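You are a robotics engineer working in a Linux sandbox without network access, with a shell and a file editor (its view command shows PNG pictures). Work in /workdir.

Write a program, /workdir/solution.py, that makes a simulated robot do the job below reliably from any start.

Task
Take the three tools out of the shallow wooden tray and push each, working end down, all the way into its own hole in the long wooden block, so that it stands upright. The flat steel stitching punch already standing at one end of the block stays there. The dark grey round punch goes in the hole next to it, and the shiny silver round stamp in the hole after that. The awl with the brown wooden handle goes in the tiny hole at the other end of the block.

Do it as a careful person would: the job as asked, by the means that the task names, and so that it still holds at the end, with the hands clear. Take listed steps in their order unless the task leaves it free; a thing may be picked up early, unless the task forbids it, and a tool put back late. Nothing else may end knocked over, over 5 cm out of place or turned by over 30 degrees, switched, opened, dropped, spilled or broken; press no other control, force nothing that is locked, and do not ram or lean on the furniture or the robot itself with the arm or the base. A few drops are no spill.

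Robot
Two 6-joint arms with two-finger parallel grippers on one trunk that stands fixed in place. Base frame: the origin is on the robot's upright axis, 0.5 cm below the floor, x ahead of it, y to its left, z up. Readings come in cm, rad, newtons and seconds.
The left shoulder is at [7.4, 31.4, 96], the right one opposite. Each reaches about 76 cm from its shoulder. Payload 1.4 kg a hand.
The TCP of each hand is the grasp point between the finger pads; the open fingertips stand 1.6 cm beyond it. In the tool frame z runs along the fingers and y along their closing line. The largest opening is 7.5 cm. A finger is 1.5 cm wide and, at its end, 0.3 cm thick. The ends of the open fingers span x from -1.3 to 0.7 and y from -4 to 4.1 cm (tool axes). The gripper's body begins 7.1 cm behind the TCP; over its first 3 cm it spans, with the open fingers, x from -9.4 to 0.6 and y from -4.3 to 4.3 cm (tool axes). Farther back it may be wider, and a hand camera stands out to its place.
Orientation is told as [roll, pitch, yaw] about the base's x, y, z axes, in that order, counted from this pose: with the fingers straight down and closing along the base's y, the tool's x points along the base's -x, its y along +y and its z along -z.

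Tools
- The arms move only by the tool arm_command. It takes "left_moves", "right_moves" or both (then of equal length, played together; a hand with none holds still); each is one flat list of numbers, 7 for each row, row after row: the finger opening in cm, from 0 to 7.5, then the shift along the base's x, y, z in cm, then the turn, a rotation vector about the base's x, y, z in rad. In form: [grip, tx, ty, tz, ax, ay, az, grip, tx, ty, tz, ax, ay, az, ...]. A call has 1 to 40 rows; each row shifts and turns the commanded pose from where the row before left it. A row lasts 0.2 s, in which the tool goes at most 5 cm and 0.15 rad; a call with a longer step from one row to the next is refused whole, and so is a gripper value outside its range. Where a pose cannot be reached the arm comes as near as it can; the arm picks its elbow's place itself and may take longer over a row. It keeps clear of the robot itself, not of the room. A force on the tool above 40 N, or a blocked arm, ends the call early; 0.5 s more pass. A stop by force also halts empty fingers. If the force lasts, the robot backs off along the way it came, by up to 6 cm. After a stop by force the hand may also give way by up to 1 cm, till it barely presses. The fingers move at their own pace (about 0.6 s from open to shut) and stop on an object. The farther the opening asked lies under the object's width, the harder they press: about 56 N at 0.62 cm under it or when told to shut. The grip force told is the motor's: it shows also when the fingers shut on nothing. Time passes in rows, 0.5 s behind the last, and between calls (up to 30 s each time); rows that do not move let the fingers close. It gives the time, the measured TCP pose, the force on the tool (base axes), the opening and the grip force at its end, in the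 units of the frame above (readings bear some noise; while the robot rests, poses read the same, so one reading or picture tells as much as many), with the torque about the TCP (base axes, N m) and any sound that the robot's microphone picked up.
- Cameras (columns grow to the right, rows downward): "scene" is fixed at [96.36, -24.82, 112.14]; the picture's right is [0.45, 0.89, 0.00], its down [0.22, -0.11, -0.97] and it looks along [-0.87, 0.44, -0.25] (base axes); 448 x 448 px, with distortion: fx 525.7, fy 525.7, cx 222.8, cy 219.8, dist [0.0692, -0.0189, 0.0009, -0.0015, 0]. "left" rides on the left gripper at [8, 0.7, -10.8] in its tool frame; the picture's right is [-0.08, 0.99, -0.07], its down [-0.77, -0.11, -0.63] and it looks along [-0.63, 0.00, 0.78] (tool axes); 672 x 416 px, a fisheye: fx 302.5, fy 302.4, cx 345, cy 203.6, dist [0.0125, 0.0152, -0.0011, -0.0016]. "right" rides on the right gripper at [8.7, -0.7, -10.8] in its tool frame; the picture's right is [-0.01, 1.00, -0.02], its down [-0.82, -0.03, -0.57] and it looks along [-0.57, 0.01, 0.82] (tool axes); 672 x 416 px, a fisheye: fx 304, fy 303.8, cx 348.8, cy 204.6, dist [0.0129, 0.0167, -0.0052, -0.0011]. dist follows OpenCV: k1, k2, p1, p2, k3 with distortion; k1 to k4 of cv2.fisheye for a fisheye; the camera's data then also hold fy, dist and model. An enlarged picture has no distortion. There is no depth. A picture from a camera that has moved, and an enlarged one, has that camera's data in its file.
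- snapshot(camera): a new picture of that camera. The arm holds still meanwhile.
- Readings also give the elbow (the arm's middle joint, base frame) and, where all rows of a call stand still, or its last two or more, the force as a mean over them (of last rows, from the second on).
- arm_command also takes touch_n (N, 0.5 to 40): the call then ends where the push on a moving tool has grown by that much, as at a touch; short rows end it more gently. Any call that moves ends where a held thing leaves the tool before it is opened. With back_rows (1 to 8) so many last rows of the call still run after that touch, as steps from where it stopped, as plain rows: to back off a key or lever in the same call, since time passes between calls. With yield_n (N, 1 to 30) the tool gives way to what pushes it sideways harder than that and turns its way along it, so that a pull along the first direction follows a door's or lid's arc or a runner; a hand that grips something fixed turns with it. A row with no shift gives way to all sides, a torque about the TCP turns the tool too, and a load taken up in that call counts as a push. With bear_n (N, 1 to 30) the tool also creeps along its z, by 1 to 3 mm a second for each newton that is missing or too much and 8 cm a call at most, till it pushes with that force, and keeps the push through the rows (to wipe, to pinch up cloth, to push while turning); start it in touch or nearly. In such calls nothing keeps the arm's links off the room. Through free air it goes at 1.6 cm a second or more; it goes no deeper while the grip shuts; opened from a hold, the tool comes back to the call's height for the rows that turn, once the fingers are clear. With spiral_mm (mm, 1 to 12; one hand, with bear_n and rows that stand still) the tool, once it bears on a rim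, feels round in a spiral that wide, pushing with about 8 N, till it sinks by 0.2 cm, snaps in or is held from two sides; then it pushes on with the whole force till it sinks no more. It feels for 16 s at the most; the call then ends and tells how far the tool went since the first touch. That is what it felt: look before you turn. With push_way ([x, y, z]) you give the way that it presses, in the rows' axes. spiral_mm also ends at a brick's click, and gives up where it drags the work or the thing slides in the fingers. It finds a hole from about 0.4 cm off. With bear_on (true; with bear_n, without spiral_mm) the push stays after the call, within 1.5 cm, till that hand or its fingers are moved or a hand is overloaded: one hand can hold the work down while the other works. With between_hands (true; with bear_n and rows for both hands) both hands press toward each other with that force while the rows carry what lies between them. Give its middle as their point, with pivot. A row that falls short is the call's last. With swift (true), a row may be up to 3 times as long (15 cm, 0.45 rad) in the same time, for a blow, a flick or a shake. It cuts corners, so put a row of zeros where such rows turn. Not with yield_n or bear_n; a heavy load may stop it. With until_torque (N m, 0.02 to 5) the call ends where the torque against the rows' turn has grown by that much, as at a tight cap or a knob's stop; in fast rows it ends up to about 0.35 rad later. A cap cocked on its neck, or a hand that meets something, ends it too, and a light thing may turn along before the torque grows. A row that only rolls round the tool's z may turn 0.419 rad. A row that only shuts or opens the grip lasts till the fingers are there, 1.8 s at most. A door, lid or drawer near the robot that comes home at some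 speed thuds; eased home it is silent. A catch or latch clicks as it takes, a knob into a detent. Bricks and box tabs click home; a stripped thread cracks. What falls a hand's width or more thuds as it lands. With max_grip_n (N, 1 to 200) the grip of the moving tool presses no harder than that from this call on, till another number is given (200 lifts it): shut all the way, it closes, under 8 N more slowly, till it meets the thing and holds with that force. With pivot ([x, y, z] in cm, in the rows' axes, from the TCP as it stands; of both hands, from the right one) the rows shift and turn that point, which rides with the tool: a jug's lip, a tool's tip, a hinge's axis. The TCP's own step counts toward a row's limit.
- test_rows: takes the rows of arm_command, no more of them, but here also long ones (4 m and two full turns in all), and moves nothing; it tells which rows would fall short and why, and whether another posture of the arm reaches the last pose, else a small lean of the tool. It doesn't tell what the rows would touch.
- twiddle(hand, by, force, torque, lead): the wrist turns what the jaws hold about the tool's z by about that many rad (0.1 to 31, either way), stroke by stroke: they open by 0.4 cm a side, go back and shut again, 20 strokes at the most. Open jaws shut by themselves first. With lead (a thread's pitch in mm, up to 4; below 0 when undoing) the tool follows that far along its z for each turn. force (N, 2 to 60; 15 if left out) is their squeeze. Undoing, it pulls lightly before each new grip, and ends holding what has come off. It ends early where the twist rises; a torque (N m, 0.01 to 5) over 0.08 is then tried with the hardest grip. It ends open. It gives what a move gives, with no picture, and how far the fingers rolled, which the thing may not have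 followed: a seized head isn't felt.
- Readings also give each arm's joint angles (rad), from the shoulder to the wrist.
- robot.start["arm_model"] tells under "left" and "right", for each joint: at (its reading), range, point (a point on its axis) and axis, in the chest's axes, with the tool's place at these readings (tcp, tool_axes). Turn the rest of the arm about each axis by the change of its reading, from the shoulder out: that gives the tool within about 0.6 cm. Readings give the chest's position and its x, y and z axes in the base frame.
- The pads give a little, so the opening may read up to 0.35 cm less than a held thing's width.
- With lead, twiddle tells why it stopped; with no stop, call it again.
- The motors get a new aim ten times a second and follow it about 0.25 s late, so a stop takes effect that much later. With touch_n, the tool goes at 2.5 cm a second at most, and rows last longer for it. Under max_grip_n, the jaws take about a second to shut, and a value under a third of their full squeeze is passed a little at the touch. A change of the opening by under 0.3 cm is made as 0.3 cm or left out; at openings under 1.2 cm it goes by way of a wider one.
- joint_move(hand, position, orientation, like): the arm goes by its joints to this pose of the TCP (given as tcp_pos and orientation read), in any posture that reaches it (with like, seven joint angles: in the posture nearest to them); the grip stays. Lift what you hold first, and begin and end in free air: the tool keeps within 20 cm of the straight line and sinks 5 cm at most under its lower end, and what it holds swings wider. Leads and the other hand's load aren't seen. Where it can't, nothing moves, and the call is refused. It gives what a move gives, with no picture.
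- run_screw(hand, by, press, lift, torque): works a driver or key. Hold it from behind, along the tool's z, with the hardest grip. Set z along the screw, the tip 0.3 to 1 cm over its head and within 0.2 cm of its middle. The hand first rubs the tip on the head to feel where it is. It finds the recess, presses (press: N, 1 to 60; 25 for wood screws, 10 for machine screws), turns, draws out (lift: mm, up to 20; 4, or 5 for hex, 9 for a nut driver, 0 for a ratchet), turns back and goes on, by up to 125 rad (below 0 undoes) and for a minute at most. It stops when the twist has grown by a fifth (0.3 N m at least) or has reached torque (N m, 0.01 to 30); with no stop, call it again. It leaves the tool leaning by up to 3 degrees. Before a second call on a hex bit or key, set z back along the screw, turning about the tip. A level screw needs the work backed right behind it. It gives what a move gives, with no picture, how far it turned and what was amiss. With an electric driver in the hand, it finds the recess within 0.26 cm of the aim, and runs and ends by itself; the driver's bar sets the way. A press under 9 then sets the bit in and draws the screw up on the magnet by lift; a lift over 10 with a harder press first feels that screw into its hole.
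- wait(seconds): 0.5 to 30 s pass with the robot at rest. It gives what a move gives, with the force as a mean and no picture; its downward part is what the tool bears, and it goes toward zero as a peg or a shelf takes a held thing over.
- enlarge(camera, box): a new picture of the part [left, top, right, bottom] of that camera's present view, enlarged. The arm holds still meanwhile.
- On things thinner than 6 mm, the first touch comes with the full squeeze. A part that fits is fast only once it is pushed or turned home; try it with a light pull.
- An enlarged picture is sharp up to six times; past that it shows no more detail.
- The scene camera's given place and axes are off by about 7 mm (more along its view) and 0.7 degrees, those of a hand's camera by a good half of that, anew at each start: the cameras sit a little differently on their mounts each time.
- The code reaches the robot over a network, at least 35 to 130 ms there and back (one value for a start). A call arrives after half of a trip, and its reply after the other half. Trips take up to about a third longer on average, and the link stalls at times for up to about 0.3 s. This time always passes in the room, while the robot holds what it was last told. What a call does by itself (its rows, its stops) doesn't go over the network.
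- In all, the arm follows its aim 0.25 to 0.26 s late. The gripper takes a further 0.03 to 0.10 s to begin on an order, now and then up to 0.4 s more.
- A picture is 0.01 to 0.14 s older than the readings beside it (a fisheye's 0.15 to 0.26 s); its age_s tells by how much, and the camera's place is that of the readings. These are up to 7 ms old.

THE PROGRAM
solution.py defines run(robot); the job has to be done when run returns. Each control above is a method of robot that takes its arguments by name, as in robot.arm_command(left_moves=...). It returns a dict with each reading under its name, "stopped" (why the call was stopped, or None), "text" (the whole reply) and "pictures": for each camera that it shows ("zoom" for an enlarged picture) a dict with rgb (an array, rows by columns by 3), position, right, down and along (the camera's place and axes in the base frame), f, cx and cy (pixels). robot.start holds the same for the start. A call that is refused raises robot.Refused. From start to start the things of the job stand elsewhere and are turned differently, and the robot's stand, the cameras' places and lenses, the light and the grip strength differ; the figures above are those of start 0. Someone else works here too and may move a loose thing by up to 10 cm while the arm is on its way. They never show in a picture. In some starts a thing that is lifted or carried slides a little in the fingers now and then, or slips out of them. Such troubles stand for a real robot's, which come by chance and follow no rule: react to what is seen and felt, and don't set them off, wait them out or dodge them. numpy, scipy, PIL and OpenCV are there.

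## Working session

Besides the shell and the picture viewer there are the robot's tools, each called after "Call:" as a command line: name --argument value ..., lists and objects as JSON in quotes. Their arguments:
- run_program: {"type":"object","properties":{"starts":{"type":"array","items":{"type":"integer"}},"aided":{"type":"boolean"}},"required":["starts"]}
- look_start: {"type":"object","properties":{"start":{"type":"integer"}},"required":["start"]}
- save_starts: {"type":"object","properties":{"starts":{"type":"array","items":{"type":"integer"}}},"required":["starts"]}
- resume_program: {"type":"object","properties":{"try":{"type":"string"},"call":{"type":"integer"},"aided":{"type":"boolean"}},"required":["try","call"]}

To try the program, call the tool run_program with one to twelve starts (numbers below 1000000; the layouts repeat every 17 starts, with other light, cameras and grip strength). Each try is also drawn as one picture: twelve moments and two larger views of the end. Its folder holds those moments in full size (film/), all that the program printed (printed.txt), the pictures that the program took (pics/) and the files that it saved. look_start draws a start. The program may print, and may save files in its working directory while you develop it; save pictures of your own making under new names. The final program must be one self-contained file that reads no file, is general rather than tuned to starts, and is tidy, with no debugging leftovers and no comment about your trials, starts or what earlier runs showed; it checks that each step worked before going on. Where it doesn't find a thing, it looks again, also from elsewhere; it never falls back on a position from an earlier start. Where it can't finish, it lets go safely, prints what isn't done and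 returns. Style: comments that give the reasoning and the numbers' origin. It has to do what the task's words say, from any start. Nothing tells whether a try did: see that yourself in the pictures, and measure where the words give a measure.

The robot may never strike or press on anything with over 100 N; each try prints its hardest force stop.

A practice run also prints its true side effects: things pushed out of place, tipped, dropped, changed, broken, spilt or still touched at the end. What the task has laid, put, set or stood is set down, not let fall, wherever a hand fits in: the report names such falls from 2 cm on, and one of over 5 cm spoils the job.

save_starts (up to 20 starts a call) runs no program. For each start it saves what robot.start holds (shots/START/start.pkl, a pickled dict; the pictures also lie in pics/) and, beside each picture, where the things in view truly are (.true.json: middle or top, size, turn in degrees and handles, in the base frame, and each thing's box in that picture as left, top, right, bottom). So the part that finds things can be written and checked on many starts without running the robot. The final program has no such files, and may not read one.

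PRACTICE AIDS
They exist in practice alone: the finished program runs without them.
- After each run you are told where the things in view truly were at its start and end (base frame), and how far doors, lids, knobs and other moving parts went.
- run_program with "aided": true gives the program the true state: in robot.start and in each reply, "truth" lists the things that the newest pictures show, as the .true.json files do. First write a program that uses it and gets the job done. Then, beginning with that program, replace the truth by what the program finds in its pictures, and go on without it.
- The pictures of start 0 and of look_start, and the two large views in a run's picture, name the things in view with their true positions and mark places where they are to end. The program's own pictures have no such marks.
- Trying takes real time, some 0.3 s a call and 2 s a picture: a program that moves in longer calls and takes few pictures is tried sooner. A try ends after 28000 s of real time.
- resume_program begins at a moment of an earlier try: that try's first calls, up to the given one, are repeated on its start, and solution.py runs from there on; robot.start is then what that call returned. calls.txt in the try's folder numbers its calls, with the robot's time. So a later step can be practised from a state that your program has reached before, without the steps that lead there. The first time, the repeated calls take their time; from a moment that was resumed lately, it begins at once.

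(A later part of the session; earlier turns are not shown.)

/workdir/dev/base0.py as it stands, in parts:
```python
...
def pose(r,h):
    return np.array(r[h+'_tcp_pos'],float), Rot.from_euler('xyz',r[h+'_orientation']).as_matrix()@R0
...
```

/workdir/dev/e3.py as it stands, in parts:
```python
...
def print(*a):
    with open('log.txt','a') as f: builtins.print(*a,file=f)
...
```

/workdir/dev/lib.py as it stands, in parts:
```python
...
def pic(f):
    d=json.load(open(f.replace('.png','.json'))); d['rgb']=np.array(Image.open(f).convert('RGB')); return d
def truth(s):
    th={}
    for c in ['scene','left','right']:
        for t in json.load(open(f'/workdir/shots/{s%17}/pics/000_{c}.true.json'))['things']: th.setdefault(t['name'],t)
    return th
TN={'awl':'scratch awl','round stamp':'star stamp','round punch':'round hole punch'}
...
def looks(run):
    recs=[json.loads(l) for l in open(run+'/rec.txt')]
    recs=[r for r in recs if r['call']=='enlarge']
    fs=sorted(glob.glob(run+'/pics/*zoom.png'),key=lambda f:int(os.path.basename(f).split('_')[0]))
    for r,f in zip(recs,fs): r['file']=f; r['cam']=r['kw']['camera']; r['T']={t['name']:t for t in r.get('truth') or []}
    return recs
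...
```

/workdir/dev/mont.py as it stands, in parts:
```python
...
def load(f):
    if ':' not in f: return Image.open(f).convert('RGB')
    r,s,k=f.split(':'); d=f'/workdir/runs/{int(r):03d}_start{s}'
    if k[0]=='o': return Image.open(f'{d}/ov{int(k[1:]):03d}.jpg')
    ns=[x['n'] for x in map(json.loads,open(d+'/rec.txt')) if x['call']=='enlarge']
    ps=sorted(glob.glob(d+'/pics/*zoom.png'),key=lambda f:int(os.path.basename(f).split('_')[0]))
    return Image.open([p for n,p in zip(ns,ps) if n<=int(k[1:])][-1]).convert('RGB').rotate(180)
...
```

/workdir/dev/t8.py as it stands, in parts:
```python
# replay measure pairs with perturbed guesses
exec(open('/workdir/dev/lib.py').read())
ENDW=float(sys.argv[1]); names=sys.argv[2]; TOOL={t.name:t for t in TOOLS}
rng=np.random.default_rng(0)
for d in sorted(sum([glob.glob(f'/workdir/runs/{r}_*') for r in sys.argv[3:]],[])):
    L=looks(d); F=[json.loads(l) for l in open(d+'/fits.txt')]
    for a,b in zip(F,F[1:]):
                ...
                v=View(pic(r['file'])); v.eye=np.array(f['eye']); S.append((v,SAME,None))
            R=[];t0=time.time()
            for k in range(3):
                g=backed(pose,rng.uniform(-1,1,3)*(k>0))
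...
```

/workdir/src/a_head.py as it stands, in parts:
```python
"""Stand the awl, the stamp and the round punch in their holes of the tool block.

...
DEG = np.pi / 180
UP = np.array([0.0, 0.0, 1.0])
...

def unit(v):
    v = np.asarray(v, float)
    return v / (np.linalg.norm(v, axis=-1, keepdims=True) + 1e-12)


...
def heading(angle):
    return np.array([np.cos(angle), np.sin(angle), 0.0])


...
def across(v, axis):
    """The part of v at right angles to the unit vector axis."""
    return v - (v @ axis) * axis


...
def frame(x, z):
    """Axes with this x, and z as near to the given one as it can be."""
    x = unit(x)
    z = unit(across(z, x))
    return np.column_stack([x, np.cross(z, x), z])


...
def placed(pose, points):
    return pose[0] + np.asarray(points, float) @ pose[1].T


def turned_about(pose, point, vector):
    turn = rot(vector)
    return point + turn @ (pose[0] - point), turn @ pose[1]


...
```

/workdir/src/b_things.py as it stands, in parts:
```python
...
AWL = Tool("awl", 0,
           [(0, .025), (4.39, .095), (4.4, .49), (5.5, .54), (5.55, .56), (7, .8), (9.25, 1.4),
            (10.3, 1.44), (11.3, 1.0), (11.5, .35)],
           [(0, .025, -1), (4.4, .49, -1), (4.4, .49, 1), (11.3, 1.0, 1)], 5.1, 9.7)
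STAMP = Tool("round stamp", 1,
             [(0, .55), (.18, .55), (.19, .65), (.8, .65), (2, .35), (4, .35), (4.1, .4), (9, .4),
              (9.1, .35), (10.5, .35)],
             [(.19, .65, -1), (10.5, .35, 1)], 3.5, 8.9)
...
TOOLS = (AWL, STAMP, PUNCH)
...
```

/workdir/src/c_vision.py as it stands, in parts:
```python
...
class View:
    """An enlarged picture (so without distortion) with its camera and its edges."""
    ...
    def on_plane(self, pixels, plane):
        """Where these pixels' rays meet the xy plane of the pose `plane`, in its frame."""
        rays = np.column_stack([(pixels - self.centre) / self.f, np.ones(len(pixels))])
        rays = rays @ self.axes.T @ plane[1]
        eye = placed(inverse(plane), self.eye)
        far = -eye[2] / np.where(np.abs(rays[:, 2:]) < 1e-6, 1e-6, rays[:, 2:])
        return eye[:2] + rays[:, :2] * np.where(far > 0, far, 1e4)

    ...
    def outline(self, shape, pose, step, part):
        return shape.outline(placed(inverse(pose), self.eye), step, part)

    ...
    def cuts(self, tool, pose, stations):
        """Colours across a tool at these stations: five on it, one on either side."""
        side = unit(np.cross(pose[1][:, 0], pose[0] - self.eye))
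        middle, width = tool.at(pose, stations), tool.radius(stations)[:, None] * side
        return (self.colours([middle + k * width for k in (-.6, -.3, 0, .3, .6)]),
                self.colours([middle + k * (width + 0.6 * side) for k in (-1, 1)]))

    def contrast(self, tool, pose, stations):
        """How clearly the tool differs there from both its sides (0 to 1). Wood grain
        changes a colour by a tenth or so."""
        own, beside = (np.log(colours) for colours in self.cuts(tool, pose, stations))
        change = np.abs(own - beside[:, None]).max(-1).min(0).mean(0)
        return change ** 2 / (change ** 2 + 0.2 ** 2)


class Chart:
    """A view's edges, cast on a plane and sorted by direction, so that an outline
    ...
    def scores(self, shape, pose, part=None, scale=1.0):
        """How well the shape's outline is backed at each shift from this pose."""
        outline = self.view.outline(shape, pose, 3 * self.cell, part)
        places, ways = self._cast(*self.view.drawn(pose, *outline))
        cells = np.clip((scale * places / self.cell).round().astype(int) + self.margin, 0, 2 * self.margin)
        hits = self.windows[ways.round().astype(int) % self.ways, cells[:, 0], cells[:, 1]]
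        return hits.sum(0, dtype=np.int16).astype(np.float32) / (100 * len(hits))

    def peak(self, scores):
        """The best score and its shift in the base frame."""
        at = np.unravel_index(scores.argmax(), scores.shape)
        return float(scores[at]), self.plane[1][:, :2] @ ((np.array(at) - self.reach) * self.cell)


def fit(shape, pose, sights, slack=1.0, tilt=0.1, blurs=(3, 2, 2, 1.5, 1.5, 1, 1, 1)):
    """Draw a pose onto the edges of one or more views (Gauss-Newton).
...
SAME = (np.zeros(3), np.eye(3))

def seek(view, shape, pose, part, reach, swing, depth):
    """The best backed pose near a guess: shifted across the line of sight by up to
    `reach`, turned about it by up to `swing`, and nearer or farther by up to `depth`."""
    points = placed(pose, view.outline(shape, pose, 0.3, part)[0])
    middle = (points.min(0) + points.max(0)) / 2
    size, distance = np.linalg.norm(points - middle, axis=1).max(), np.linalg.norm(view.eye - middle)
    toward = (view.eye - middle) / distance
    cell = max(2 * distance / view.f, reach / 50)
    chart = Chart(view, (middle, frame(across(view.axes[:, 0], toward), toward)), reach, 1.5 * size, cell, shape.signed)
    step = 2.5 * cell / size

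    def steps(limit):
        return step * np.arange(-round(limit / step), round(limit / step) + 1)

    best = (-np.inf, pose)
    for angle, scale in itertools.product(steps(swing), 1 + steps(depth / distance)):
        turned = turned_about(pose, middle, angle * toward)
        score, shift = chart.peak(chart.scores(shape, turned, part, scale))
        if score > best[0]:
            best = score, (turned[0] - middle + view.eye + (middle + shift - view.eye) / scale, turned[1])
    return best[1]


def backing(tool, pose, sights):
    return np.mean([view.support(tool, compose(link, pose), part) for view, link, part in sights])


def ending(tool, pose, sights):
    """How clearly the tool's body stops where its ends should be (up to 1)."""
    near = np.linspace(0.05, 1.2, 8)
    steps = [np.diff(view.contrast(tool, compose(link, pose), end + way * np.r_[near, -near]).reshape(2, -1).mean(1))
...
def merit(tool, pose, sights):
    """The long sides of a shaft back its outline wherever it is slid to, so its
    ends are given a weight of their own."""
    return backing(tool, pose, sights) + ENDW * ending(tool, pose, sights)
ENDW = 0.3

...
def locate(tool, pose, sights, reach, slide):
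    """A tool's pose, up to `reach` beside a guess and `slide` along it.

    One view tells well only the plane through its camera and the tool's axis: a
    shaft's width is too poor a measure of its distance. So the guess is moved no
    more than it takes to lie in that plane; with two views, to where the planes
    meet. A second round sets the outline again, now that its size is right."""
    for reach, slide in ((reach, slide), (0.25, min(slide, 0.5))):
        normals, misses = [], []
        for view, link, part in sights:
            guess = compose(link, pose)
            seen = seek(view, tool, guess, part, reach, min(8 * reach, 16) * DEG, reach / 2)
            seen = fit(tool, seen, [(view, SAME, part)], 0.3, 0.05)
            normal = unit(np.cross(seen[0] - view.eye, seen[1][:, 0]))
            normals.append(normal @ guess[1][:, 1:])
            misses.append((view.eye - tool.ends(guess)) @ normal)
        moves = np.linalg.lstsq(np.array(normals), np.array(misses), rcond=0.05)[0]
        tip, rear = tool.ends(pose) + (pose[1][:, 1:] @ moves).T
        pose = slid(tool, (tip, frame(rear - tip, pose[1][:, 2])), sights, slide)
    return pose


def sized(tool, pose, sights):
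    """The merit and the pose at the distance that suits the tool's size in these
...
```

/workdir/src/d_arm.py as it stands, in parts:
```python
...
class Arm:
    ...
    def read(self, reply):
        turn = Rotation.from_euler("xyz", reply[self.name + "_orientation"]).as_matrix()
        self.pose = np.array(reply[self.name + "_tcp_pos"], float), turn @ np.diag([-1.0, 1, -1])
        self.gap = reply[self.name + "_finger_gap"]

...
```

View /workdir/dev/m.png

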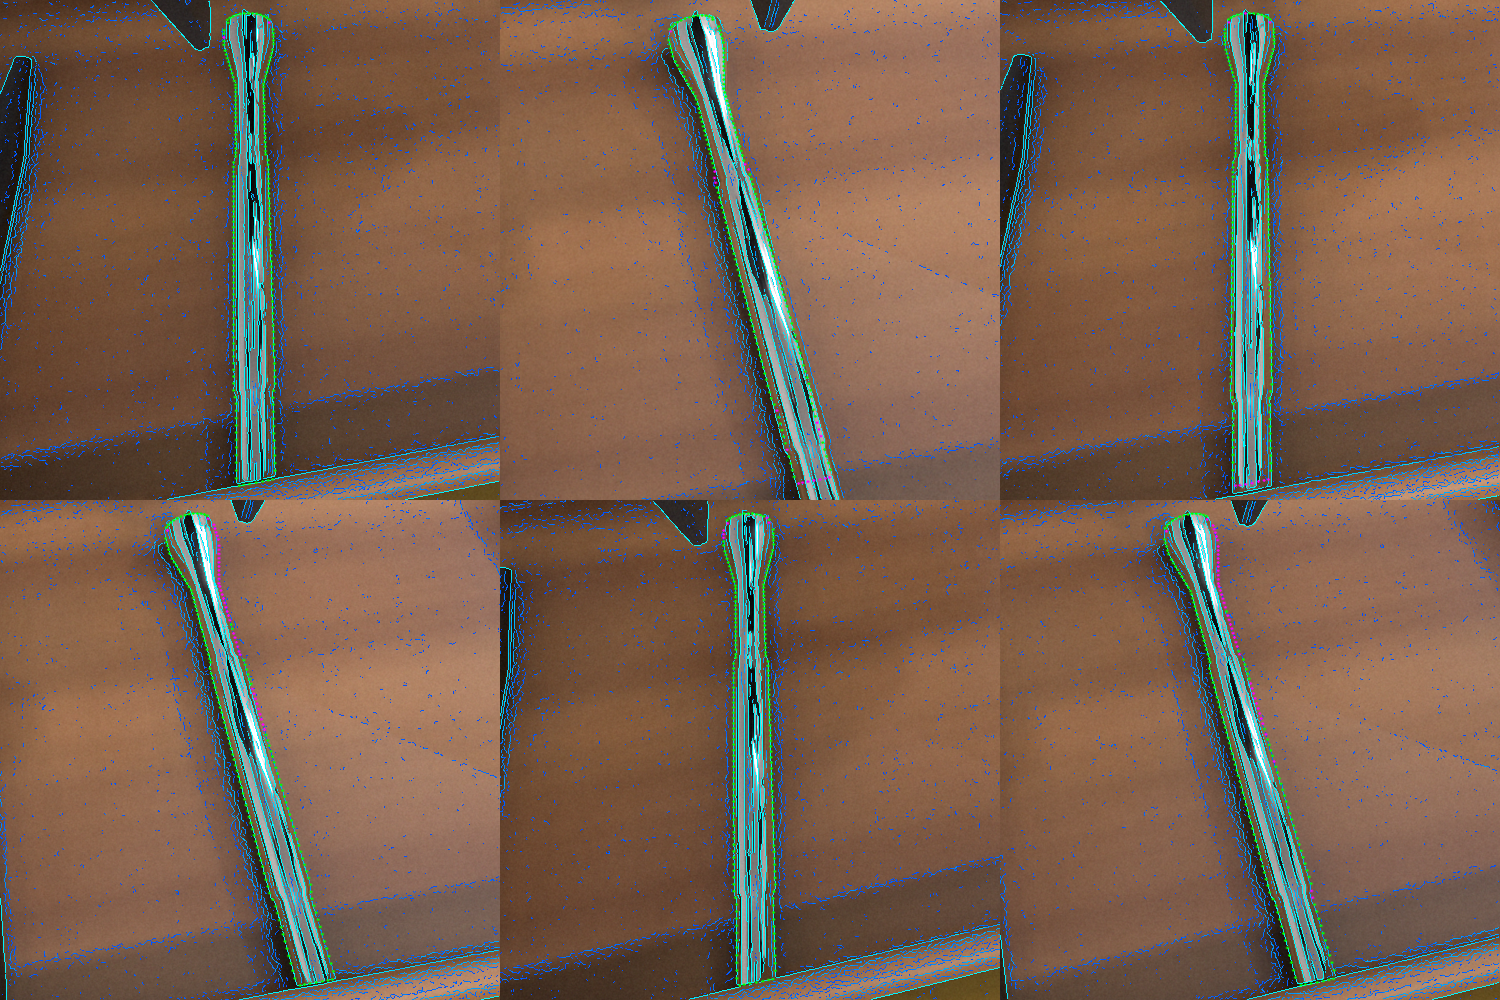

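```bash
cd /workdir && python - <<'E'
p='/workdir/dev/t8.py'; t=open(p).read()
t=t.replace('''            R=[];t0=time.time()
''','''            for k in range(2): pose=sized(tool,locate(tool,pose,S,1.5,2.5),S)[1]
            R=[];t0=time.time()
''').replace("*(k>0)","")
open(p,'w').write(t)
E
(python dev/t8.py 0.7 s 013 012 > dev/a.out &  python dev/t8.py 0.7 ap 013 > dev/b.out; wait); cat dev/a.out; echo; cat dev/b.out
```

```text
2_start0 24 stamp tray [ 1.18 -0.03  0.04] [1.22 0.01 0.01] [ 1.21 -0.01  0.  ] rev 0.99 end 0.71 t1.7
2_start0 27 stamp air  [ 0.76 -0.02 -0.05] [ 0.81  0.17 -0.26] [ 0.77 -0.25  0.03] rev 0.65 end 0.33 t1.6
2_start4 28 stamp tray [ 1.12 -0.04  0.06] [ 1.07 -0.04  0.09] [ 1.19 -0.    0.  ] rev 1.03 end 0.67 t1.7
2_start4 31 stamp air  [ 0.85 -0.02 -0.07] [ 0.87 -0.   -0.07] [ 0.86 -0.01 -0.07] rev 0.66 end 0.29 t1.5
start101 17 stamp tray [ 1.29  0.05 -0.  ] [ 1.29  0.02 -0.  ] [ 1.28  0.08 -0.  ] rev 0.99 end 0.61 t1.6
start101 20 stamp air  [ 1.02 -0.18  0.18] [ 1.02 -0.11  0.19] [ 1.02 -0.18  0.18] rev 0.78 end 0.48 t1.5
start103 19 stamp tray [ 0.93  0.01 -0.01] [ 0.91 -0.04  0.  ] [ 0.92  0.   -0.  ] rev 0.70 end 0.41 t1.6
start103 22 stamp tray [ 1.07  0.01 -0.01] [ 1.04 -0.    0.  ] [ 1.09  0.01 -0.02] rev 0.91 end 0.57 t1.8
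start103 25 stamp air  [ 0.76 -0.05  0.01] [ 0.68  0.11 -0.24] [ 0.73 -0.39  0.05] rev 0.55 end 0.25 t1.5
start105 25 stamp tray [ 1.17 -0.01 -0.  ] [ 1.18  0.27 -0.13] [ 1.17  0.1  -0.13] rev 0.97 end 0.63 t1.6
start105 28 stamp air  [ 1.05  0.03 -0.01] [ 1.05  0.05 -0.01] [ 1.05  0.02 -0.01] rev 0.77 end 0.31 t1.6
start107 19 stamp tray [ 0.93 -0.02 -0.  ] [ 0.92 -0.15  0.18] [ 0.96  0.09 -0.04] rev 0.84 end 0.52 t1.7
start107 22 stamp tray [ 0.91  0.1  -0.18] [ 0.87 -0.32 -0.15] [ 0.91 -0.02 -0.37] rev 0.82 end 0.52 t1.7
start107 25 stamp tray [ 0.95 -0.2   0.45] [ 1.2   0.01 -0.03] [ 1.11 -0.   -0.  ] rev 0.91 end 0.58 t1.7
start107 28 stamp tray [ 0.88  0.14 -0.2 ] [ 0.88  0.15 -0.2 ] [ 0.87  0.16 -0.2 ] rev 0.80 end 0.49 t1.8
start107 31 stamp tray [ 0.99 -0.13  0.17] [ 0.97 -0.29  0.36] [ 0.96 -0.14  0.19] rev 0.82 end 0.54 t1.7
start107 34 stamp air  [ 1.05 -0.15  0.27] [1.08 0.   0.  ] [ 1.06 -0.14  0.27] rev 0.72 end 0.44 t1.5
start108 21 stamp tray [ 1.07  0.15 -0.19] [ 1.09  0.13 -0.21] [ 1.08  0.24 -0.38] rev 0.87 end 0.57 t1.6
start108 24 stamp air  [ 0.73  0.03 -0.  ] [ 0.73  0.04 -0.01] [ 0.74  0.01 -0.  ] rev 0.62 end 0.20 t1.6
3_start2 19 stamp tray [ 1.14 -0.05  0.17] [ 1.24 -0.06  0.13] [ 1.24 -0.08  0.13] rev 0.95 end 0.60 t1.6
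3_start2 22 stamp air  [ 1.15  0.01 -0.  ] [ 1.16  0.03 -0.01] [ 1.1  -0.02 -0.06] rev 0.86 end 0.51 t1.6

start101 1 awl tray [0.95 0.01 0.  ] [ 0.95 -0.    0.  ] [0.96 0.   0.  ] rev 0.51 end 0.26 t1.8
start101 4 awl air  [ 0.88 -0.01  0.01] [ 0.83  0.01 -0.11] [ 0.87 -0.    0.01] rev 0.29 end 0.37 t1.6
start101 37 punch tray [ 1.44 -0.02 -0.  ] [ 1.44 -0.02 -0.  ] [ 1.44  0.01 -0.  ] rev 0.85 end 0.72 t1.5
start101 40 punch air  [1.08 0.01 0.  ] [ 1.08 -0.    0.  ] [ 1.07  0.1  -0.19] rev 0.77 end 0.60 t1.4
start101 64 punch tray [ 0.63 -0.35 -0.21] [0.73 0.26 0.  ] [ 0.67  0.01 -0.06] rev 0.57 end 0.42 t1.4
start101 66 punch tray [ 0.62 -0.27 -0.01] [0.69 0.01 0.05] [ 0.68 -0.14  0.04] rev 0.37 end 0.35 t1.4
start103 1 awl tray [ 0.99  0.15 -0.19] [ 1.    0.03 -0.01] [ 0.98  0.16 -0.19] rev 0.35 end 0.65 t1.6
start103 4 awl air  [ 0.78 -0.04  0.12] [ 0.79 -0.    0.01] [0.78 0.01 0.  ] rev 0.34 end 0.40 t1.6
start103 48 punch tray [ 1.27 -0.    0.  ] [ 1.27 -0.04  0.18] [ 1.27 -0.04  0.18] rev 0.79 end 0.57 t1.5
start103 51 punch air  [ 0.93 -0.    0.  ] [0.92 0.01 0.  ] [ 0.94  0.02 -0.  ] rev 0.53 end 0.37 t1.4
start105 1 awl tray [ 1.12 -0.02 -0.  ] [ 1.13  0.   -0.  ] [ 1.12 -0.   -0.  ] rev 0.41 end 0.46 t1.8
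start105 4 awl air  [ 1.07  0.13 -0.16] [ 1.07  0.01 -0.  ] [1.08 0.   0.  ] rev 0.48 end 0.49 t1.6
start105 43 punch tray [ 1.31  0.13 -0.17] [ 1.33  0.13 -0.17] [ 1.33 -0.01 -0.  ] rev 0.85 end 0.70 t1.5
start105 46 punch air  [1.09 0.01 0.  ] [1.08 0.01 0.  ] [ 1.09 -0.    0.  ] rev 0.83 end 0.36 t1.4
start107 1 awl tray [0.93 0.01 0.  ] [ 0.93 -0.02  0.  ] [ 0.93 -0.03  0.01] rev 0.53 end 0.36 t1.8
start107 4 awl air  [ 0.94 -0.02  0.17] [0.96 0.02 0.  ] [ 0.95  0.04 -0.01] rev 0.42 end 0.36 t1.7
start107 83 punch tray [ 1.37 -0.11  0.18] [ 1.37 -0.    0.  ] [ 1.37 -0.11  0.18] rev 1.07 end 0.68 t1.6
start107 86 punch air  [ 0.95  0.01 -0.  ] [ 0.96 -0.01  0.  ] [ 0.94 -0.03 -0.  ] rev 0.71 end 0.36 t1.4
start108 1 awl tray [ 0.95 -0.02  0.03] [ 1.   -0.01 -0.05] [ 0.96 -0.11  0.03] rev 0.31 end 0.44 t1.7
start108 4 awl air  [ 0.79 -0.02  0.  ] [ 0.81 -0.11  0.17] [ 0.81 -0.13  0.17] rev 0.26 end 0.29 t1.7
start108 41 punch tray [1.32 0.03 0.  ] [ 1.31  0.   -0.  ] [ 1.31 -0.   -0.  ] rev 0.73 end 0.62 t1.5
start108 44 punch tray [ 1.35 -0.02 -0.  ] [ 1.36  0.02 -0.  ] [ 1.36  0.01 -0.  ] rev 0.77 end 0.64 t1.6
start108 47 punch air  [ 1.13  0.03 -0.  ] [ 1.12 -0.01 -0.  ] [ 1.13  0.02 -0.  ] rev 0.76 end 0.40 t1.5
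3_start2 1 awl tray [ 1.16 -0.01  0.  ] [1.16 0.   0.  ] [ 1.16 -0.   -0.  ] rev 0.50 end 0.48 t1.8
3_start2 4 awl air  [ 0.86 -0.02 -0.  ] [ 0.87  0.11 -0.17] [ 0.87  0.05 -0.07] rev 0.39 end 0.34 t1.7
3_start2 37 punch tray [ 1.34 -0.19  0.17] [ 1.33  0.08 -0.  ] [ 1.33 -0.19  0.17] rev 0.92 end 0.67 t1.5
3_start2 40 punch air  [ 1.19 -0.01  0.  ] [ 1.19 -0.   -0.  ] [ 1.19 -0.01 -0.  ] rev 0.62 end 0.57 t1.4
```

```bash
cd /workdir && python - <<'E'
p='/workdir/src/c_vision.py'; t=open(p).read()
old=t[t.index('def seek('):t.index('def backing(')]
new='''def seek(view, shape, pose, part, reach, swing, depth):
    """The best backed poses near a guess, shifted across the line of sight by up to
    `reach` and turned about it by up to `swing`: one for each of some distances, up
    to `depth` nearer or farther."""
    points = placed(pose, view.outline(shape, pose, 0.3, part)[0])
    middle = (points.min(0) + points.max(0)) / 2
    size, distance = np.linalg.norm(points - middle, axis=1).max(), np.linalg.norm(view.eye - middle)
    toward = (view.eye - middle) / distance
    cell = max(2 * distance / view.f, reach / 50)
    chart = Chart(view, (middle, frame(across(view.axes[:, 0], toward), toward)), reach, 1.5 * size, cell, shape.signed)
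    step = 2.5 * cell / size

    def steps(limit):
        return step * np.arange(-round(limit / step), round(limit / step) + 1)

    turns = [turned_about(pose, middle, angle * toward) for angle in steps(swing)]
    for scale in 1 + steps(depth / distance):
        _, shift, (place, axes) = max(((*chart.peak(chart.scores(shape, turned, part, scale)), turned)
                                       for turned in turns), key=first)
        yield place - middle + view.eye + (middle + shift - view.eye) / scale, axes


def settle(tool, pose, view, part=None):
    """Fit a tool to one view without changing its distance. Left free, the stamp's
    outline would shrink onto the streaks that are mirrored in it."""
    facing = pose[0], frame(pose[1][:, 0], view.eye - pose[0])
    return fit(tool, facing, [(view, SAME, part)], (0.3, 0.3, 1e-3), (0.05, 0.01, 0.05))


'''
t=t.replace(old,new)
t=t.replace('''            seen = seek(view, tool, guess, part, reach, min(8 * reach, 16) * DEG, reach / 2)
            seen = fit(tool, seen, [(view, SAME, part)], 0.3, 0.05)
''','''            near = seek(view, tool, guess, part, reach, min(8 * reach, 16) * DEG, 0.6 + reach / 2)
            seen = max((settle(tool, one, view, part) for one in near),
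                       key=lambda one: merit(tool, one, [(view, SAME, part)]))
''')
t=t.replace("ENDW = 0.3","ENDW = 0.7")
open(p,'w').write(t)
p='/workdir/src/a_head.py'; t=open(p).read()
t=t.replace('''def unit(v):''','''def first(pair):
    return pair[0]


def unit(v):''',1)
open(p,'w').write(t)
E
(python dev/t8.py 0.7 s 013 > dev/a.out &  python dev/t8.py 1.0 s 013 > dev/b.out; wait); cat dev/a.out; echo; grep 10[37] dev/b.out
```

```text
start101 17 stamp tray [ 1.29  0.05 -0.  ] [ 1.28  0.08 -0.  ] [ 1.29  0.01 -0.  ] rev 0.99 end 0.64 t1.8
start101 20 stamp air  [ 1.03 -0.19  0.16] [ 1.03 -0.09  0.12] [ 1.02  0.   -0.  ] rev 0.82 end 0.44 t1.6
start103 19 stamp tray [ 1.12 -0.03 -0.  ] [ 1.12 -0.03 -0.  ] [ 1.11 -0.   -0.  ] rev 0.70 end 0.43 t2.0
start103 22 stamp tray [ 1.23 -0.02  0.  ] [ 1.24 -0.02  0.  ] [ 1.23 -0.01  0.  ] rev 0.88 end 0.64 t2.0
start103 25 stamp air  [ 0.78  0.67 -0.03] [ 0.77 -0.02 -0.  ] [ 0.79 -0.14 -0.02] rev 0.60 end 0.33 t1.6
start105 25 stamp tray [ 1.17  0.   -0.  ] [ 1.17  0.01 -0.  ] [ 1.17  0.01 -0.  ] rev 0.88 end 0.63 t2.1
start105 28 stamp air  [ 1.05 -0.    0.  ] [ 1.05 -0.01 -0.  ] [ 1.05 -0.02 -0.01] rev 0.75 end 0.32 t1.8
start107 19 stamp tray [1.21 0.   0.  ] [ 1.2  -0.01  0.01] [ 1.22 -0.    0.01] rev 0.90 end 0.60 t2.1
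start107 22 stamp tray [ 1.23 -0.01  0.  ] [1.21 0.01 0.  ] [1.22 0.01 0.  ] rev 0.88 end 0.56 t2.3
start107 25 stamp tray [ 1.18 -0.01 -0.  ] [ 1.21  0.   -0.  ] [ 1.19 -0.02  0.  ] rev 0.90 end 0.58 t1.7
start107 28 stamp tray [1.12 0.02 0.  ] [ 1.12  0.02 -0.  ] [1.12 0.01 0.  ] rev 0.84 end 0.53 t1.8
start107 31 stamp tray [ 1.16 -0.01  0.  ] [1.16 0.   0.  ] [ 1.16 -0.05 -0.  ] rev 0.87 end 0.56 t1.8
start107 34 stamp air  [ 1.11 -0.01  0.01] [ 1.09 -0.01  0.01] [ 1.09 -0.    0.  ] rev 0.79 end 0.48 t1.5
start108 21 stamp tray [ 1.19 -0.09  0.09] [ 1.19  0.02 -0.09] [ 1.27 -0.    0.  ] rev 0.85 end 0.57 t1.6
start108 24 stamp air  [ 0.73 -0.07  0.  ] [ 0.74 -0.07 -0.  ] [ 0.75 -0.16  0.  ] rev 0.61 end 0.22 t1.5
3_start2 19 stamp tray [ 1.23 -0.03  0.  ] [ 1.23 -0.03 -0.  ] [ 1.24 -0.01 -0.  ] rev 0.96 end 0.60 t1.6
3_start2 22 stamp air  [ 1.15  0.01 -0.  ] [ 1.15 -0.13  0.17] [ 1.15  0.04 -0.01] rev 0.91 end 0.53 t1.6

start103 19 stamp tray [ 1.26 -0.03  0.01] [ 1.26 -0.03  0.01] [1.25 0.   0.01] rev 0.86 end 0.42 t2.0
start103 22 stamp tray [ 1.43 -0.01 -0.  ] [ 1.43  0.   -0.01] [ 1.42 -0.01 -0.  ] rev 1.09 end 0.64 t2.0
start103 25 stamp air  [0.91 0.01 0.02] [ 0.88  1.05 -0.26] [ 0.86  0.32 -0.42] rev 0.66 end 0.28 t1.6
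start107 19 stamp tray [ 1.4   0.   -0.01] [ 1.4  -0.01 -0.  ] [ 1.42 -0.   -0.  ] rev 1.14 end 0.60 t2.1
start107 22 stamp tray [ 1.43 -0.01  0.  ] [ 1.42 -0.01  0.  ] [1.42 0.01 0.  ] rev 1.11 end 0.56 t2.1
start107 25 stamp tray [ 1.4  -0.03  0.18] [ 1.39 -0.05  0.18] [ 1.38 -0.05  0.18] rev 1.13 end 0.59 t1.8
start107 28 stamp tray [1.31 0.01 0.01] [1.29 0.02 0.01] [1.3 0.  0. ] rev 1.04 end 0.53 t1.8
start107 31 stamp tray [ 1.33 -0.01  0.  ] [ 1.34  0.   -0.01] [ 1.34 -0.05 -0.  ] rev 1.05 end 0.56 t1.8
start107 34 stamp air  [ 1.25 -0.01  0.01] [ 1.25 -0.04  0.01] [ 1.24 -0.03 -0.  ] rev 0.92 end 0.48 t1.5
```

```bash
cd /workdir && python dev/mont.py 3 480 13:103:o25 13:103:o26 13:103:o27 13:108:o24 13:108:o25 13:108:o26; python dev/t8.py 0.5 s 013 | grep -E '10[378]'
```

```text
start103 19 stamp tray [ 1.02 -0.03  0.  ] [ 1.02 -0.03  0.  ] [ 1.02 -0.    0.  ] rev 0.61 end 0.43 t1.8
start103 22 stamp tray [ 1.11 -0.04  0.01] [ 1.12 -0.02  0.  ] [ 1.11 -0.01  0.  ] rev 0.75 end 0.64 t1.7
start103 25 stamp air  [ 0.71  0.67 -0.03] [ 0.7  -0.02 -0.01] [ 0.7   0.02 -0.01] rev 0.54 end 0.33 t1.4
start107 19 stamp tray [1.08 0.   0.  ] [ 1.07 -0.01  0.  ] [ 1.09 -0.    0.  ] rev 0.75 end 0.60 t1.8
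start107 22 stamp tray [ 1.09  0.02 -0.  ] [1.08 0.01 0.  ] [1.08 0.01 0.  ] rev 0.74 end 0.56 t1.8
start107 25 stamp tray [ 1.06 -0.01  0.  ] [ 1.08  0.   -0.  ] [ 1.07 -0.01 -0.  ] rev 0.77 end 0.58 t1.8
start107 28 stamp tray [1.   0.02 0.  ] [ 1.01 -0.07  0.18] [1.   0.01 0.  ] rev 0.70 end 0.53 t1.8
start107 31 stamp tray [ 1.04 -0.01  0.  ] [1.04 0.   0.  ] [ 1.04 -0.05  0.  ] rev 0.74 end 0.55 t1.8
start107 34 stamp air  [1.01 0.01 0.  ] [ 1.    0.01 -0.01] [ 1.01 -0.    0.  ] rev 0.70 end 0.49 t1.6
start108 21 stamp tray [ 1.15  0.   -0.02] [ 1.15  0.01 -0.01] [ 1.05 -0.07  0.06] rev 0.82 end 0.61 t1.7
start108 24 stamp air  [0.7  0.03 0.  ] [ 0.7  -0.07 -0.  ] [ 0.7  -0.16  0.  ] rev 0.57 end 0.22 t1.5
```

View /workdir/dev/m.png

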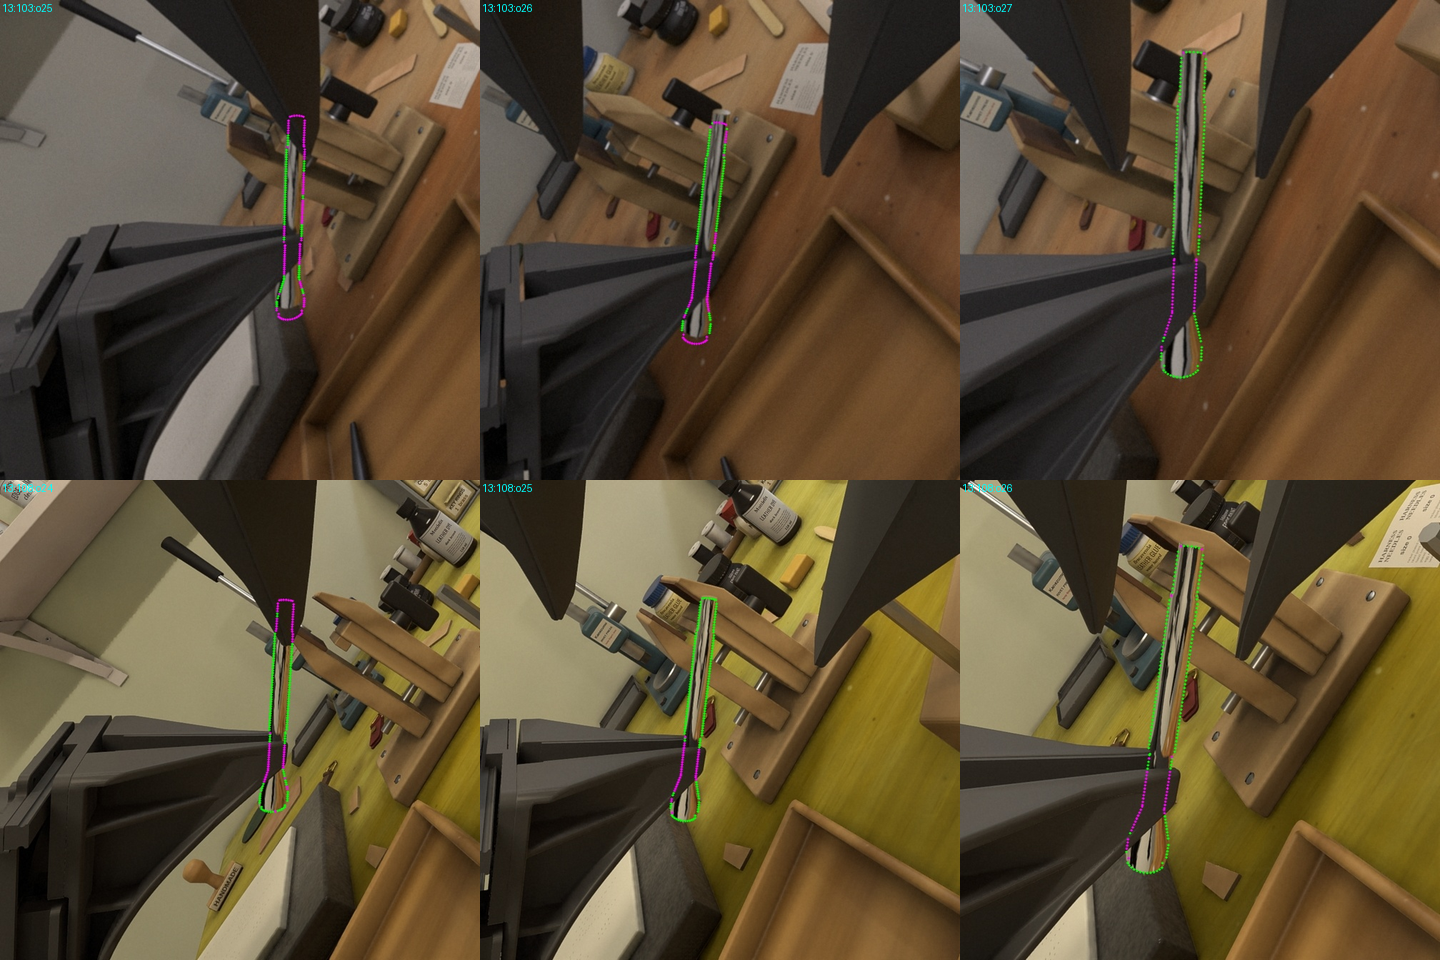

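```bash
cd /workdir && sed -i 's/^ENDW = 0.7/ENDW = 0.5/' src/c_vision.py && cat > dev/t9.py <<'E'
# candidates of lying tools in wide and near views
exec(open('/workdir/dev/lib.py').read())
out=[]
for d in sorted(sum([glob.glob(f'/workdir/runs/{r}') for r in sys.argv[2:]],[])):
    L=looks(d); used=set()
    for l in open(d+'/fits.txt'):
        f=json.loads(l); used|={f['look']-1}|({f['look']-2} if f['look']-1 in used else set())
    T=truth(int(d.split('start')[1])); bench=T['tool block']['centre'][2]-2
    n=0
    for i,r in enumerate(L):
        if i in used or i<2 or n>=14: continue
        n+=1
        v=View(pic(r['file']))
        for tool in TOOLS:
            z=bench+0.6+tool.radii.max()
            mid=np.r_[v.on_plane(np.array([v.size/2]),(np.array([0,0,z]),np.eye(3)))[0],z]
            dist=np.linalg.norm(mid-v.eye); wide=dist>28
            if dist>60: continue
            reach,cell=(np.array([15,14]),0.11) if wide else (6,0.08)
            chart = Chart(v, (mid, np.eye(3)), reach, 7.5, cell, False); found=[]
            for angle in np.linspace(0, 2 * np.pi, int(14 / cell), endpoint=False):
                pose = mid - tool.length / 2 * heading(angle), frame(heading(angle), UP)
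                score, shift = chart.peak(chart.scores(tool, pose)); found.append((score, (pose[0] + shift, pose[1])))
            scores = np.array([s for s, _ in found])
            peaks = np.flatnonzero((scores >= np.roll(scores, 1)) & (scores >= np.roll(scores, -1)))
            for k in sorted(peaks, key=lambda i: -scores[i])[:6]:
                p=found[k][1]
                p=fit(tool,p,[(v,SAME,None)],(.3,.3,1e-3),0.03,(4, 3, 3, 2, 2, 1.5, 1.5, 1, 1))
                S=[(v,SAME,None)]; sup=backing(tool,p,S)
                if sup<0.35: continue
                s = np.linspace(6, 9.5, 15) if tool is AWL else np.linspace(1, 7.5, 25)
                own, beside = v.cuts(tool, p, s)
                blue = np.median(own[..., 2] / own[..., 0]) / np.median(beside[..., 2] / beside[..., 0])
                light = np.percentile(own[..., 0], 70) / np.median(beside[..., 0])
                con=v.contrast(tool,p,np.linspace(4.6 if tool is AWL else .3,tool.length-.3,30))
                fer=v.cuts(tool,p,np.linspace(4.6,5.3,5))[0]
                fb=np.median(fer[...,1]/fer[...,0])/np.median(own[...,1]/own[...,0])
                t=T[TN[tool.name]]
                out.append(dict(run=d,n=r['n'],file=r['file'],tool=tool.name,wide=wide,pose=p,sup=sup,end=ending(tool,p,S),con=con.mean(),lo=np.percentile(con,20),blue=blue,light=light,fb=fb,
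                    off=np.linalg.norm(tool.middle(p)[:2]-t['centre'][:2])))
pickle.dump(out,open(sys.argv[1],'wb'))
E
time (python dev/t9.py dev/c1.pkl '013_start10[135]' '012_start0' & python dev/t9.py dev/c2.pkl '013_start10[78]' '013_start2' 012_start4; wait)
cat > dev/t9b.py <<'E'
exec(open('/workdir/dev/lib.py').read())
C=sum([pickle.load(open(f,'rb')) for f in glob.glob('/workdir/dev/c?.pkl')],[])
for tool in TOOLS:
    best={}
    for c in C:
        if c['tool']!=tool.name: continue
        ok=c['blue']<1 if tool is AWL else c['blue']>1.25 and (c['light']>.8)==(tool is STAMP)
        if not ok: continue
        c['m']=c['sup']+.5*c['end']
        if c['m']>best.get(c['file'],{'m':0})['m']: best[c['file']]=c
    print(tool.name)
    for c in sorted(best.values(),key=lambda c:-c['m']):
        if 0.5<c['m']<0.88: print('  ',c['run'][-3:],c['n'],'W' if c['wide'] else 'n',' '.join(f'{k}{c[k]:.2f}' for k in ('m','sup','end','con','lo','blue','light','fb')),f"off{c['off']:.0f}")
    print('   high:',sum(c['m']>=.88 for c in best.values()),'far:',sum(c['m']>=.88 and c['off']>3 for c in best.values()),{k:(round(min(c[k] for c in best.values() if c['m']>=.88),2).item()) for k in ('con','lo','fb')})
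E
python dev/t9b.py
```

```text
awl
   103 8 W m0.84 sup0.62 end0.45 con0.65 lo0.55 blue0.77 light1.22 fb1.26 off2
   108 8 W m0.83 sup0.64 end0.38 con0.68 lo0.61 blue0.78 light1.16 fb1.21 off3
   rt2 87 W m0.82 sup0.74 end0.16 con0.87 lo0.82 blue0.98 light1.28 fb0.92 off46
   103 10 n m0.82 sup0.55 end0.53 con0.65 lo0.56 blue0.70 light1.39 fb1.22 off1
   107 60 n m0.81 sup0.48 end0.65 con0.66 lo0.53 blue0.97 light0.95 fb1.00 off4
   101 6 W m0.81 sup0.67 end0.29 con0.83 lo0.74 blue0.75 light2.22 fb1.24 off5
   107 116 W m0.81 sup0.45 end0.71 con0.88 lo0.86 blue0.84 light0.68 fb0.98 off6
   105 126 W m0.78 sup0.57 end0.40 con0.75 lo0.67 blue0.86 light1.30 fb1.00 off15
   108 64 n m0.77 sup0.47 end0.61 con0.76 lo0.59 blue0.60 light1.31 fb0.99 off9
   107 103 n m0.76 sup0.48 end0.56 con0.61 lo0.42 blue0.97 light0.94 fb1.01 off4
   101 87 W m0.75 sup0.54 end0.43 con0.74 lo0.59 blue0.79 light0.79 fb1.01 off11
   107 118 n m0.74 sup0.43 end0.62 con0.69 lo0.61 blue0.97 light0.96 fb1.01 off4
   101 15 n m0.73 sup0.69 end0.09 con0.86 lo0.82 blue0.50 light1.43 fb1.23 off3
   rt2 35 W m0.73 sup0.72 end0.04 con0.08 lo0.03 blue0.99 light1.03 fb1.01 off38
   rt0 62 W m0.73 sup0.54 end0.38 con0.82 lo0.76 blue0.99 light1.25 fb1.01 off20
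   rt2 60 n m0.73 sup0.45 end0.56 con0.76 lo0.67 blue1.00 light1.03 fb0.98 off4
   107 73 n m0.73 sup0.49 end0.49 con0.60 lo0.44 blue0.96 light0.94 fb1.01 off4
   101 62 n m0.72 sup0.49 end0.47 con0.71 lo0.61 blue1.00 light0.95 fb1.06 off1
   107 88 n m0.72 sup0.47 end0.50 con0.60 lo0.45 blue0.98 light0.95 fb1.02 off4
   101 8 W m0.72 sup0.51 end0.42 con0.92 lo0.91 blue0.90 light0.63 fb1.01 off11
   rt2 137 W m0.72 sup0.53 end0.37 con0.30 lo0.17 blue0.99 light1.16 fb0.99 off57
   103 60 n m0.70 sup0.49 end0.43 con0.68 lo0.50 blue0.99 light0.96 fb1.03 off5
   101 12 W m0.70 sup0.54 end0.31 con0.92 lo0.89 blue0.52 light1.19 fb1.15 off2
   rt0 64 n m0.70 sup0.50 end0.41 con0.61 lo0.44 blue0.98 light0.97 fb1.02 off3
   105 6 W m0.70 sup0.51 end0.37 con0.68 lo0.56 blue0.92 light0.87 fb1.02 off19
   rt2 58 W m0.69 sup0.49 end0.41 con0.56 lo0.35 blue0.99 light0.95 fb0.99 off5
   103 135 n m0.69 sup0.39 end0.60 con0.50 lo0.41 blue0.98 light1.33 fb1.02 off10
   107 58 W m0.68 sup0.48 end0.42 con0.56 lo0.35 blue0.99 light0.94 fb1.01 off5
   107 86 W m0.68 sup0.48 end0.41 con0.65 lo0.49 blue0.96 light0.93 fb1.02 off5
   103 133 W m0.68 sup0.47 end0.42 con0.90 lo0.88 blue0.87 light0.69 fb0.94 off7
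   101 151 W m0.67 sup0.51 end0.32 con0.82 lo0.80 blue0.90 light0.48 fb0.97 off29
   107 35 W m0.67 sup0.46 end0.42 con0.85 lo0.82 blue0.91 light0.61 fb0.99 off27
   108 62 W m0.66 sup0.52 end0.28 con0.64 lo0.53 blue0.96 light0.99 fb1.02 off3
   103 6 W m0.66 sup0.40 end0.52 con0.62 lo0.43 blue0.82 light0.67 fb1.01 off27
   108 36 W m0.66 sup0.60 end0.13 con0.26 lo0.10 blue0.90 light1.10 fb0.97 off27
   rt4 128 W m0.65 sup0.50 end0.32 con0.64 lo0.54 blue0.91 light1.11 fb1.01 off12
   105 8 W m0.65 sup0.49 end0.33 con0.68 lo0.54 blue1.00 light0.96 fb1.00 off6
   103 163 W m0.65 sup0.49 end0.31 con0.92 lo0.97 blue0.56 light0.57 fb1.07 off36
   rt4 130 n m0.64 sup0.46 end0.37 con0.55 lo0.49 blue0.85 light1.12 fb1.02 off13
   rt0 122 W m0.64 sup0.40 end0.49 con0.88 lo0.90 blue0.91 light0.65 fb0.94 off6
   108 129 W m0.64 sup0.45 end0.38 con0.91 lo0.90 blue0.95 light0.59 fb0.97 off7
   107 71 W m0.63 sup0.40 end0.46 con0.35 lo0.25 blue0.97 light1.02 fb1.02 off9
   101 60 W m0.63 sup0.45 end0.35 con0.85 lo0.83 blue0.84 light0.96 fb1.00 off9
   101 10 n m0.63 sup0.39 end0.47 con0.36 lo0.15 blue0.81 light1.70 fb1.00 off8
   rt4 68 W m0.62 sup0.49 end0.27 con0.67 lo0.52 blue0.88 light1.03 fb1.00 off12
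   103 71 W m0.62 sup0.47 end0.31 con0.46 lo0.27 blue0.99 light1.02 fb1.04 off4
   rt2 110 W m0.62 sup0.42 end0.40 con0.91 lo0.87 blue0.82 light0.65 fb1.01 off6
   108 160 W m0.62 sup0.46 end0.31 con0.92 lo0.92 blue0.83 light0.59 fb1.06 off36
   107 101 W m0.60 sup0.47 end0.27 con0.72 lo0.57 blue1.00 light0.90 fb1.06 off4
   108 6 W m0.60 sup0.47 end0.26 con0.47 lo0.10 blue0.53 light1.70 fb0.99 off43
   103 73 n m0.59 sup0.46 end0.27 con0.60 lo0.45 blue0.99 light1.00 fb1.04 off5
   108 131 n m0.59 sup0.49 end0.21 con0.79 lo0.74 blue0.88 light0.76 fb1.01 off10
   101 115 W m0.58 sup0.46 end0.22 con0.20 lo0.03 blue0.99 light1.10 fb0.99 off17
   108 117 n m0.56 sup0.35 end0.42 con0.35 lo0.14 blue0.96 light1.44 fb1.01 off5
   105 122 W m0.56 sup0.49 end0.14 con0.47 lo0.40 blue0.98 light1.06 fb0.98 off4
   105 72 W m0.56 sup0.39 end0.34 con0.72 lo0.59 blue0.79 light0.87 fb1.01 off7
   rt2 6 W m0.56 sup0.36 end0.39 con0.46 lo0.32 blue0.75 light0.67 fb1.01 off27
   rt4 70 n m0.55 sup0.45 end0.20 con0.54 lo0.29 blue0.97 light0.98 fb1.03 off4
   105 124 n m0.54 sup0.41 end0.26 con0.70 lo0.59 blue0.95 light0.80 fb0.99 off15
   103 58 W m0.53 sup0.46 end0.15 con0.65 lo0.58 blue0.98 light1.06 fb1.06 off4
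   101 113 W m0.50 sup0.44 end0.12 con0.76 lo0.62 blue0.83 light0.87 fb0.99 off9
   rt4 6 W m0.50 sup0.37 end0.26 con0.89 lo0.85 blue0.92 light0.66 fb1.05 off31
   high: 12 far: 1 {'con': 0.699999988079071, 'lo': 0.6100000143051147, 'fb': 1.059999942779541}
round stamp
   rt4 68 W m0.88 sup0.58 end0.59 con0.86 lo0.83 blue1.71 light1.21 fb0.98 off2
   107 60 n m0.86 sup0.58 end0.55 con0.90 lo0.89 blue1.78 light1.25 fb0.99 off1
   rt2 8 W m0.85 sup0.62 end0.45 con0.79 lo0.75 blue1.35 light1.17 fb1.01 off1
   rt4 10 n m0.84 sup0.59 end0.50 con0.87 lo0.84 blue1.51 light1.00 fb1.02 off1
   108 62 W m0.83 sup0.52 end0.61 con0.91 lo0.89 blue1.77 light1.31 fb0.98 off2
   101 87 W m0.80 sup0.72 end0.15 con0.30 lo0.11 blue1.29 light1.18 fb1.00 off30
   105 13 W m0.78 sup0.58 end0.39 con0.79 lo0.72 blue1.63 light1.21 fb0.91 off1
   rt4 70 n m0.75 sup0.56 end0.38 con0.89 lo0.86 blue1.77 light1.13 fb1.01 off1
   101 151 W m0.72 sup0.72 end0.01 con0.81 lo0.70 blue1.43 light0.86 fb1.01 off34
   105 122 W m0.71 sup0.61 end0.20 con0.85 lo0.90 blue1.77 light0.94 fb1.05 off8
   105 6 W m0.68 sup0.53 end0.31 con0.85 lo0.82 blue1.70 light1.30 fb1.02 off2
   103 163 W m0.68 sup0.67 end0.02 con0.80 lo0.60 blue1.91 light0.84 fb1.02 off36
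   108 160 W m0.66 sup0.71 end-0.09 con0.77 lo0.68 blue1.49 light0.91 fb1.01 off37
   103 10 n m0.66 sup0.49 end0.34 con0.74 lo0.44 blue1.79 light1.32 fb0.88 off1
   108 36 W m0.65 sup0.65 end0.00 con0.80 lo0.78 blue1.47 light1.73 fb1.00 off7
   rt0 6 W m0.64 sup0.57 end0.14 con0.19 lo0.06 blue1.46 light1.07 fb1.01 off32
   105 72 W m0.62 sup0.62 end-0.00 con0.87 lo0.91 blue2.05 light0.82 fb1.01 off7
   108 115 W m0.60 sup0.48 end0.22 con0.60 lo0.35 blue1.32 light1.43 fb1.00 off11
   105 128 n m0.59 sup0.47 end0.22 con0.72 lo0.47 blue1.44 light0.90 fb1.06 off7
   rt2 35 W m0.57 sup0.58 end-0.02 con0.28 lo0.13 blue1.62 light1.25 fb1.00 off24
   rt2 60 n m0.57 sup0.52 end0.09 con0.73 lo0.74 blue1.47 light1.17 fb1.00 off1
   108 129 W m0.55 sup0.56 end-0.03 con0.40 lo0.29 blue1.27 light1.50 fb1.01 off9
   108 131 n m0.52 sup0.52 end-0.01 con0.73 lo0.53 blue1.33 light1.17 fb1.00 off9
   high: 33 far: 3 {'con': 0.800000011920929, 'lo': 0.7400000095367432, 'fb': 0.8700000047683716}
round punch
   rt2 60 n m0.87 sup0.71 end0.33 con0.89 lo0.92 blue1.80 light0.46 fb1.00 off0
   105 122 W m0.86 sup0.65 end0.44 con0.91 lo0.91 blue1.98 light0.78 fb1.00 off2
   108 115 W m0.84 sup0.57 end0.55 con0.95 lo0.94 blue1.90 light0.47 fb1.00 off6
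   101 151 W m0.84 sup0.80 end0.07 con0.88 lo0.80 blue1.46 light0.71 fb1.02 off39
   108 160 W m0.72 sup0.66 end0.12 con0.86 lo0.83 blue2.32 light0.73 fb1.02 off30
   107 6 W m0.68 sup0.57 end0.21 con0.78 lo0.70 blue1.57 light0.71 fb1.00 off26
   108 8 W m0.67 sup0.63 end0.08 con0.83 lo0.80 blue1.77 light0.66 fb0.99 off33
   108 6 W m0.65 sup0.51 end0.28 con0.51 lo0.20 blue1.33 light0.55 fb1.00 off54
   103 6 W m0.65 sup0.48 end0.35 con0.41 lo0.15 blue1.49 light0.46 fb0.98 off53
   108 36 W m0.64 sup0.62 end0.05 con0.67 lo0.43 blue2.18 light0.78 fb1.01 off19
   high: 42 far: 8 {'con': 0.7099999785423279, 'lo': 0.6000000238418579, 'fb': 0.9800000190734863}
real	0m27.392s
user	0m53.457s
sys	0m0.823s
```

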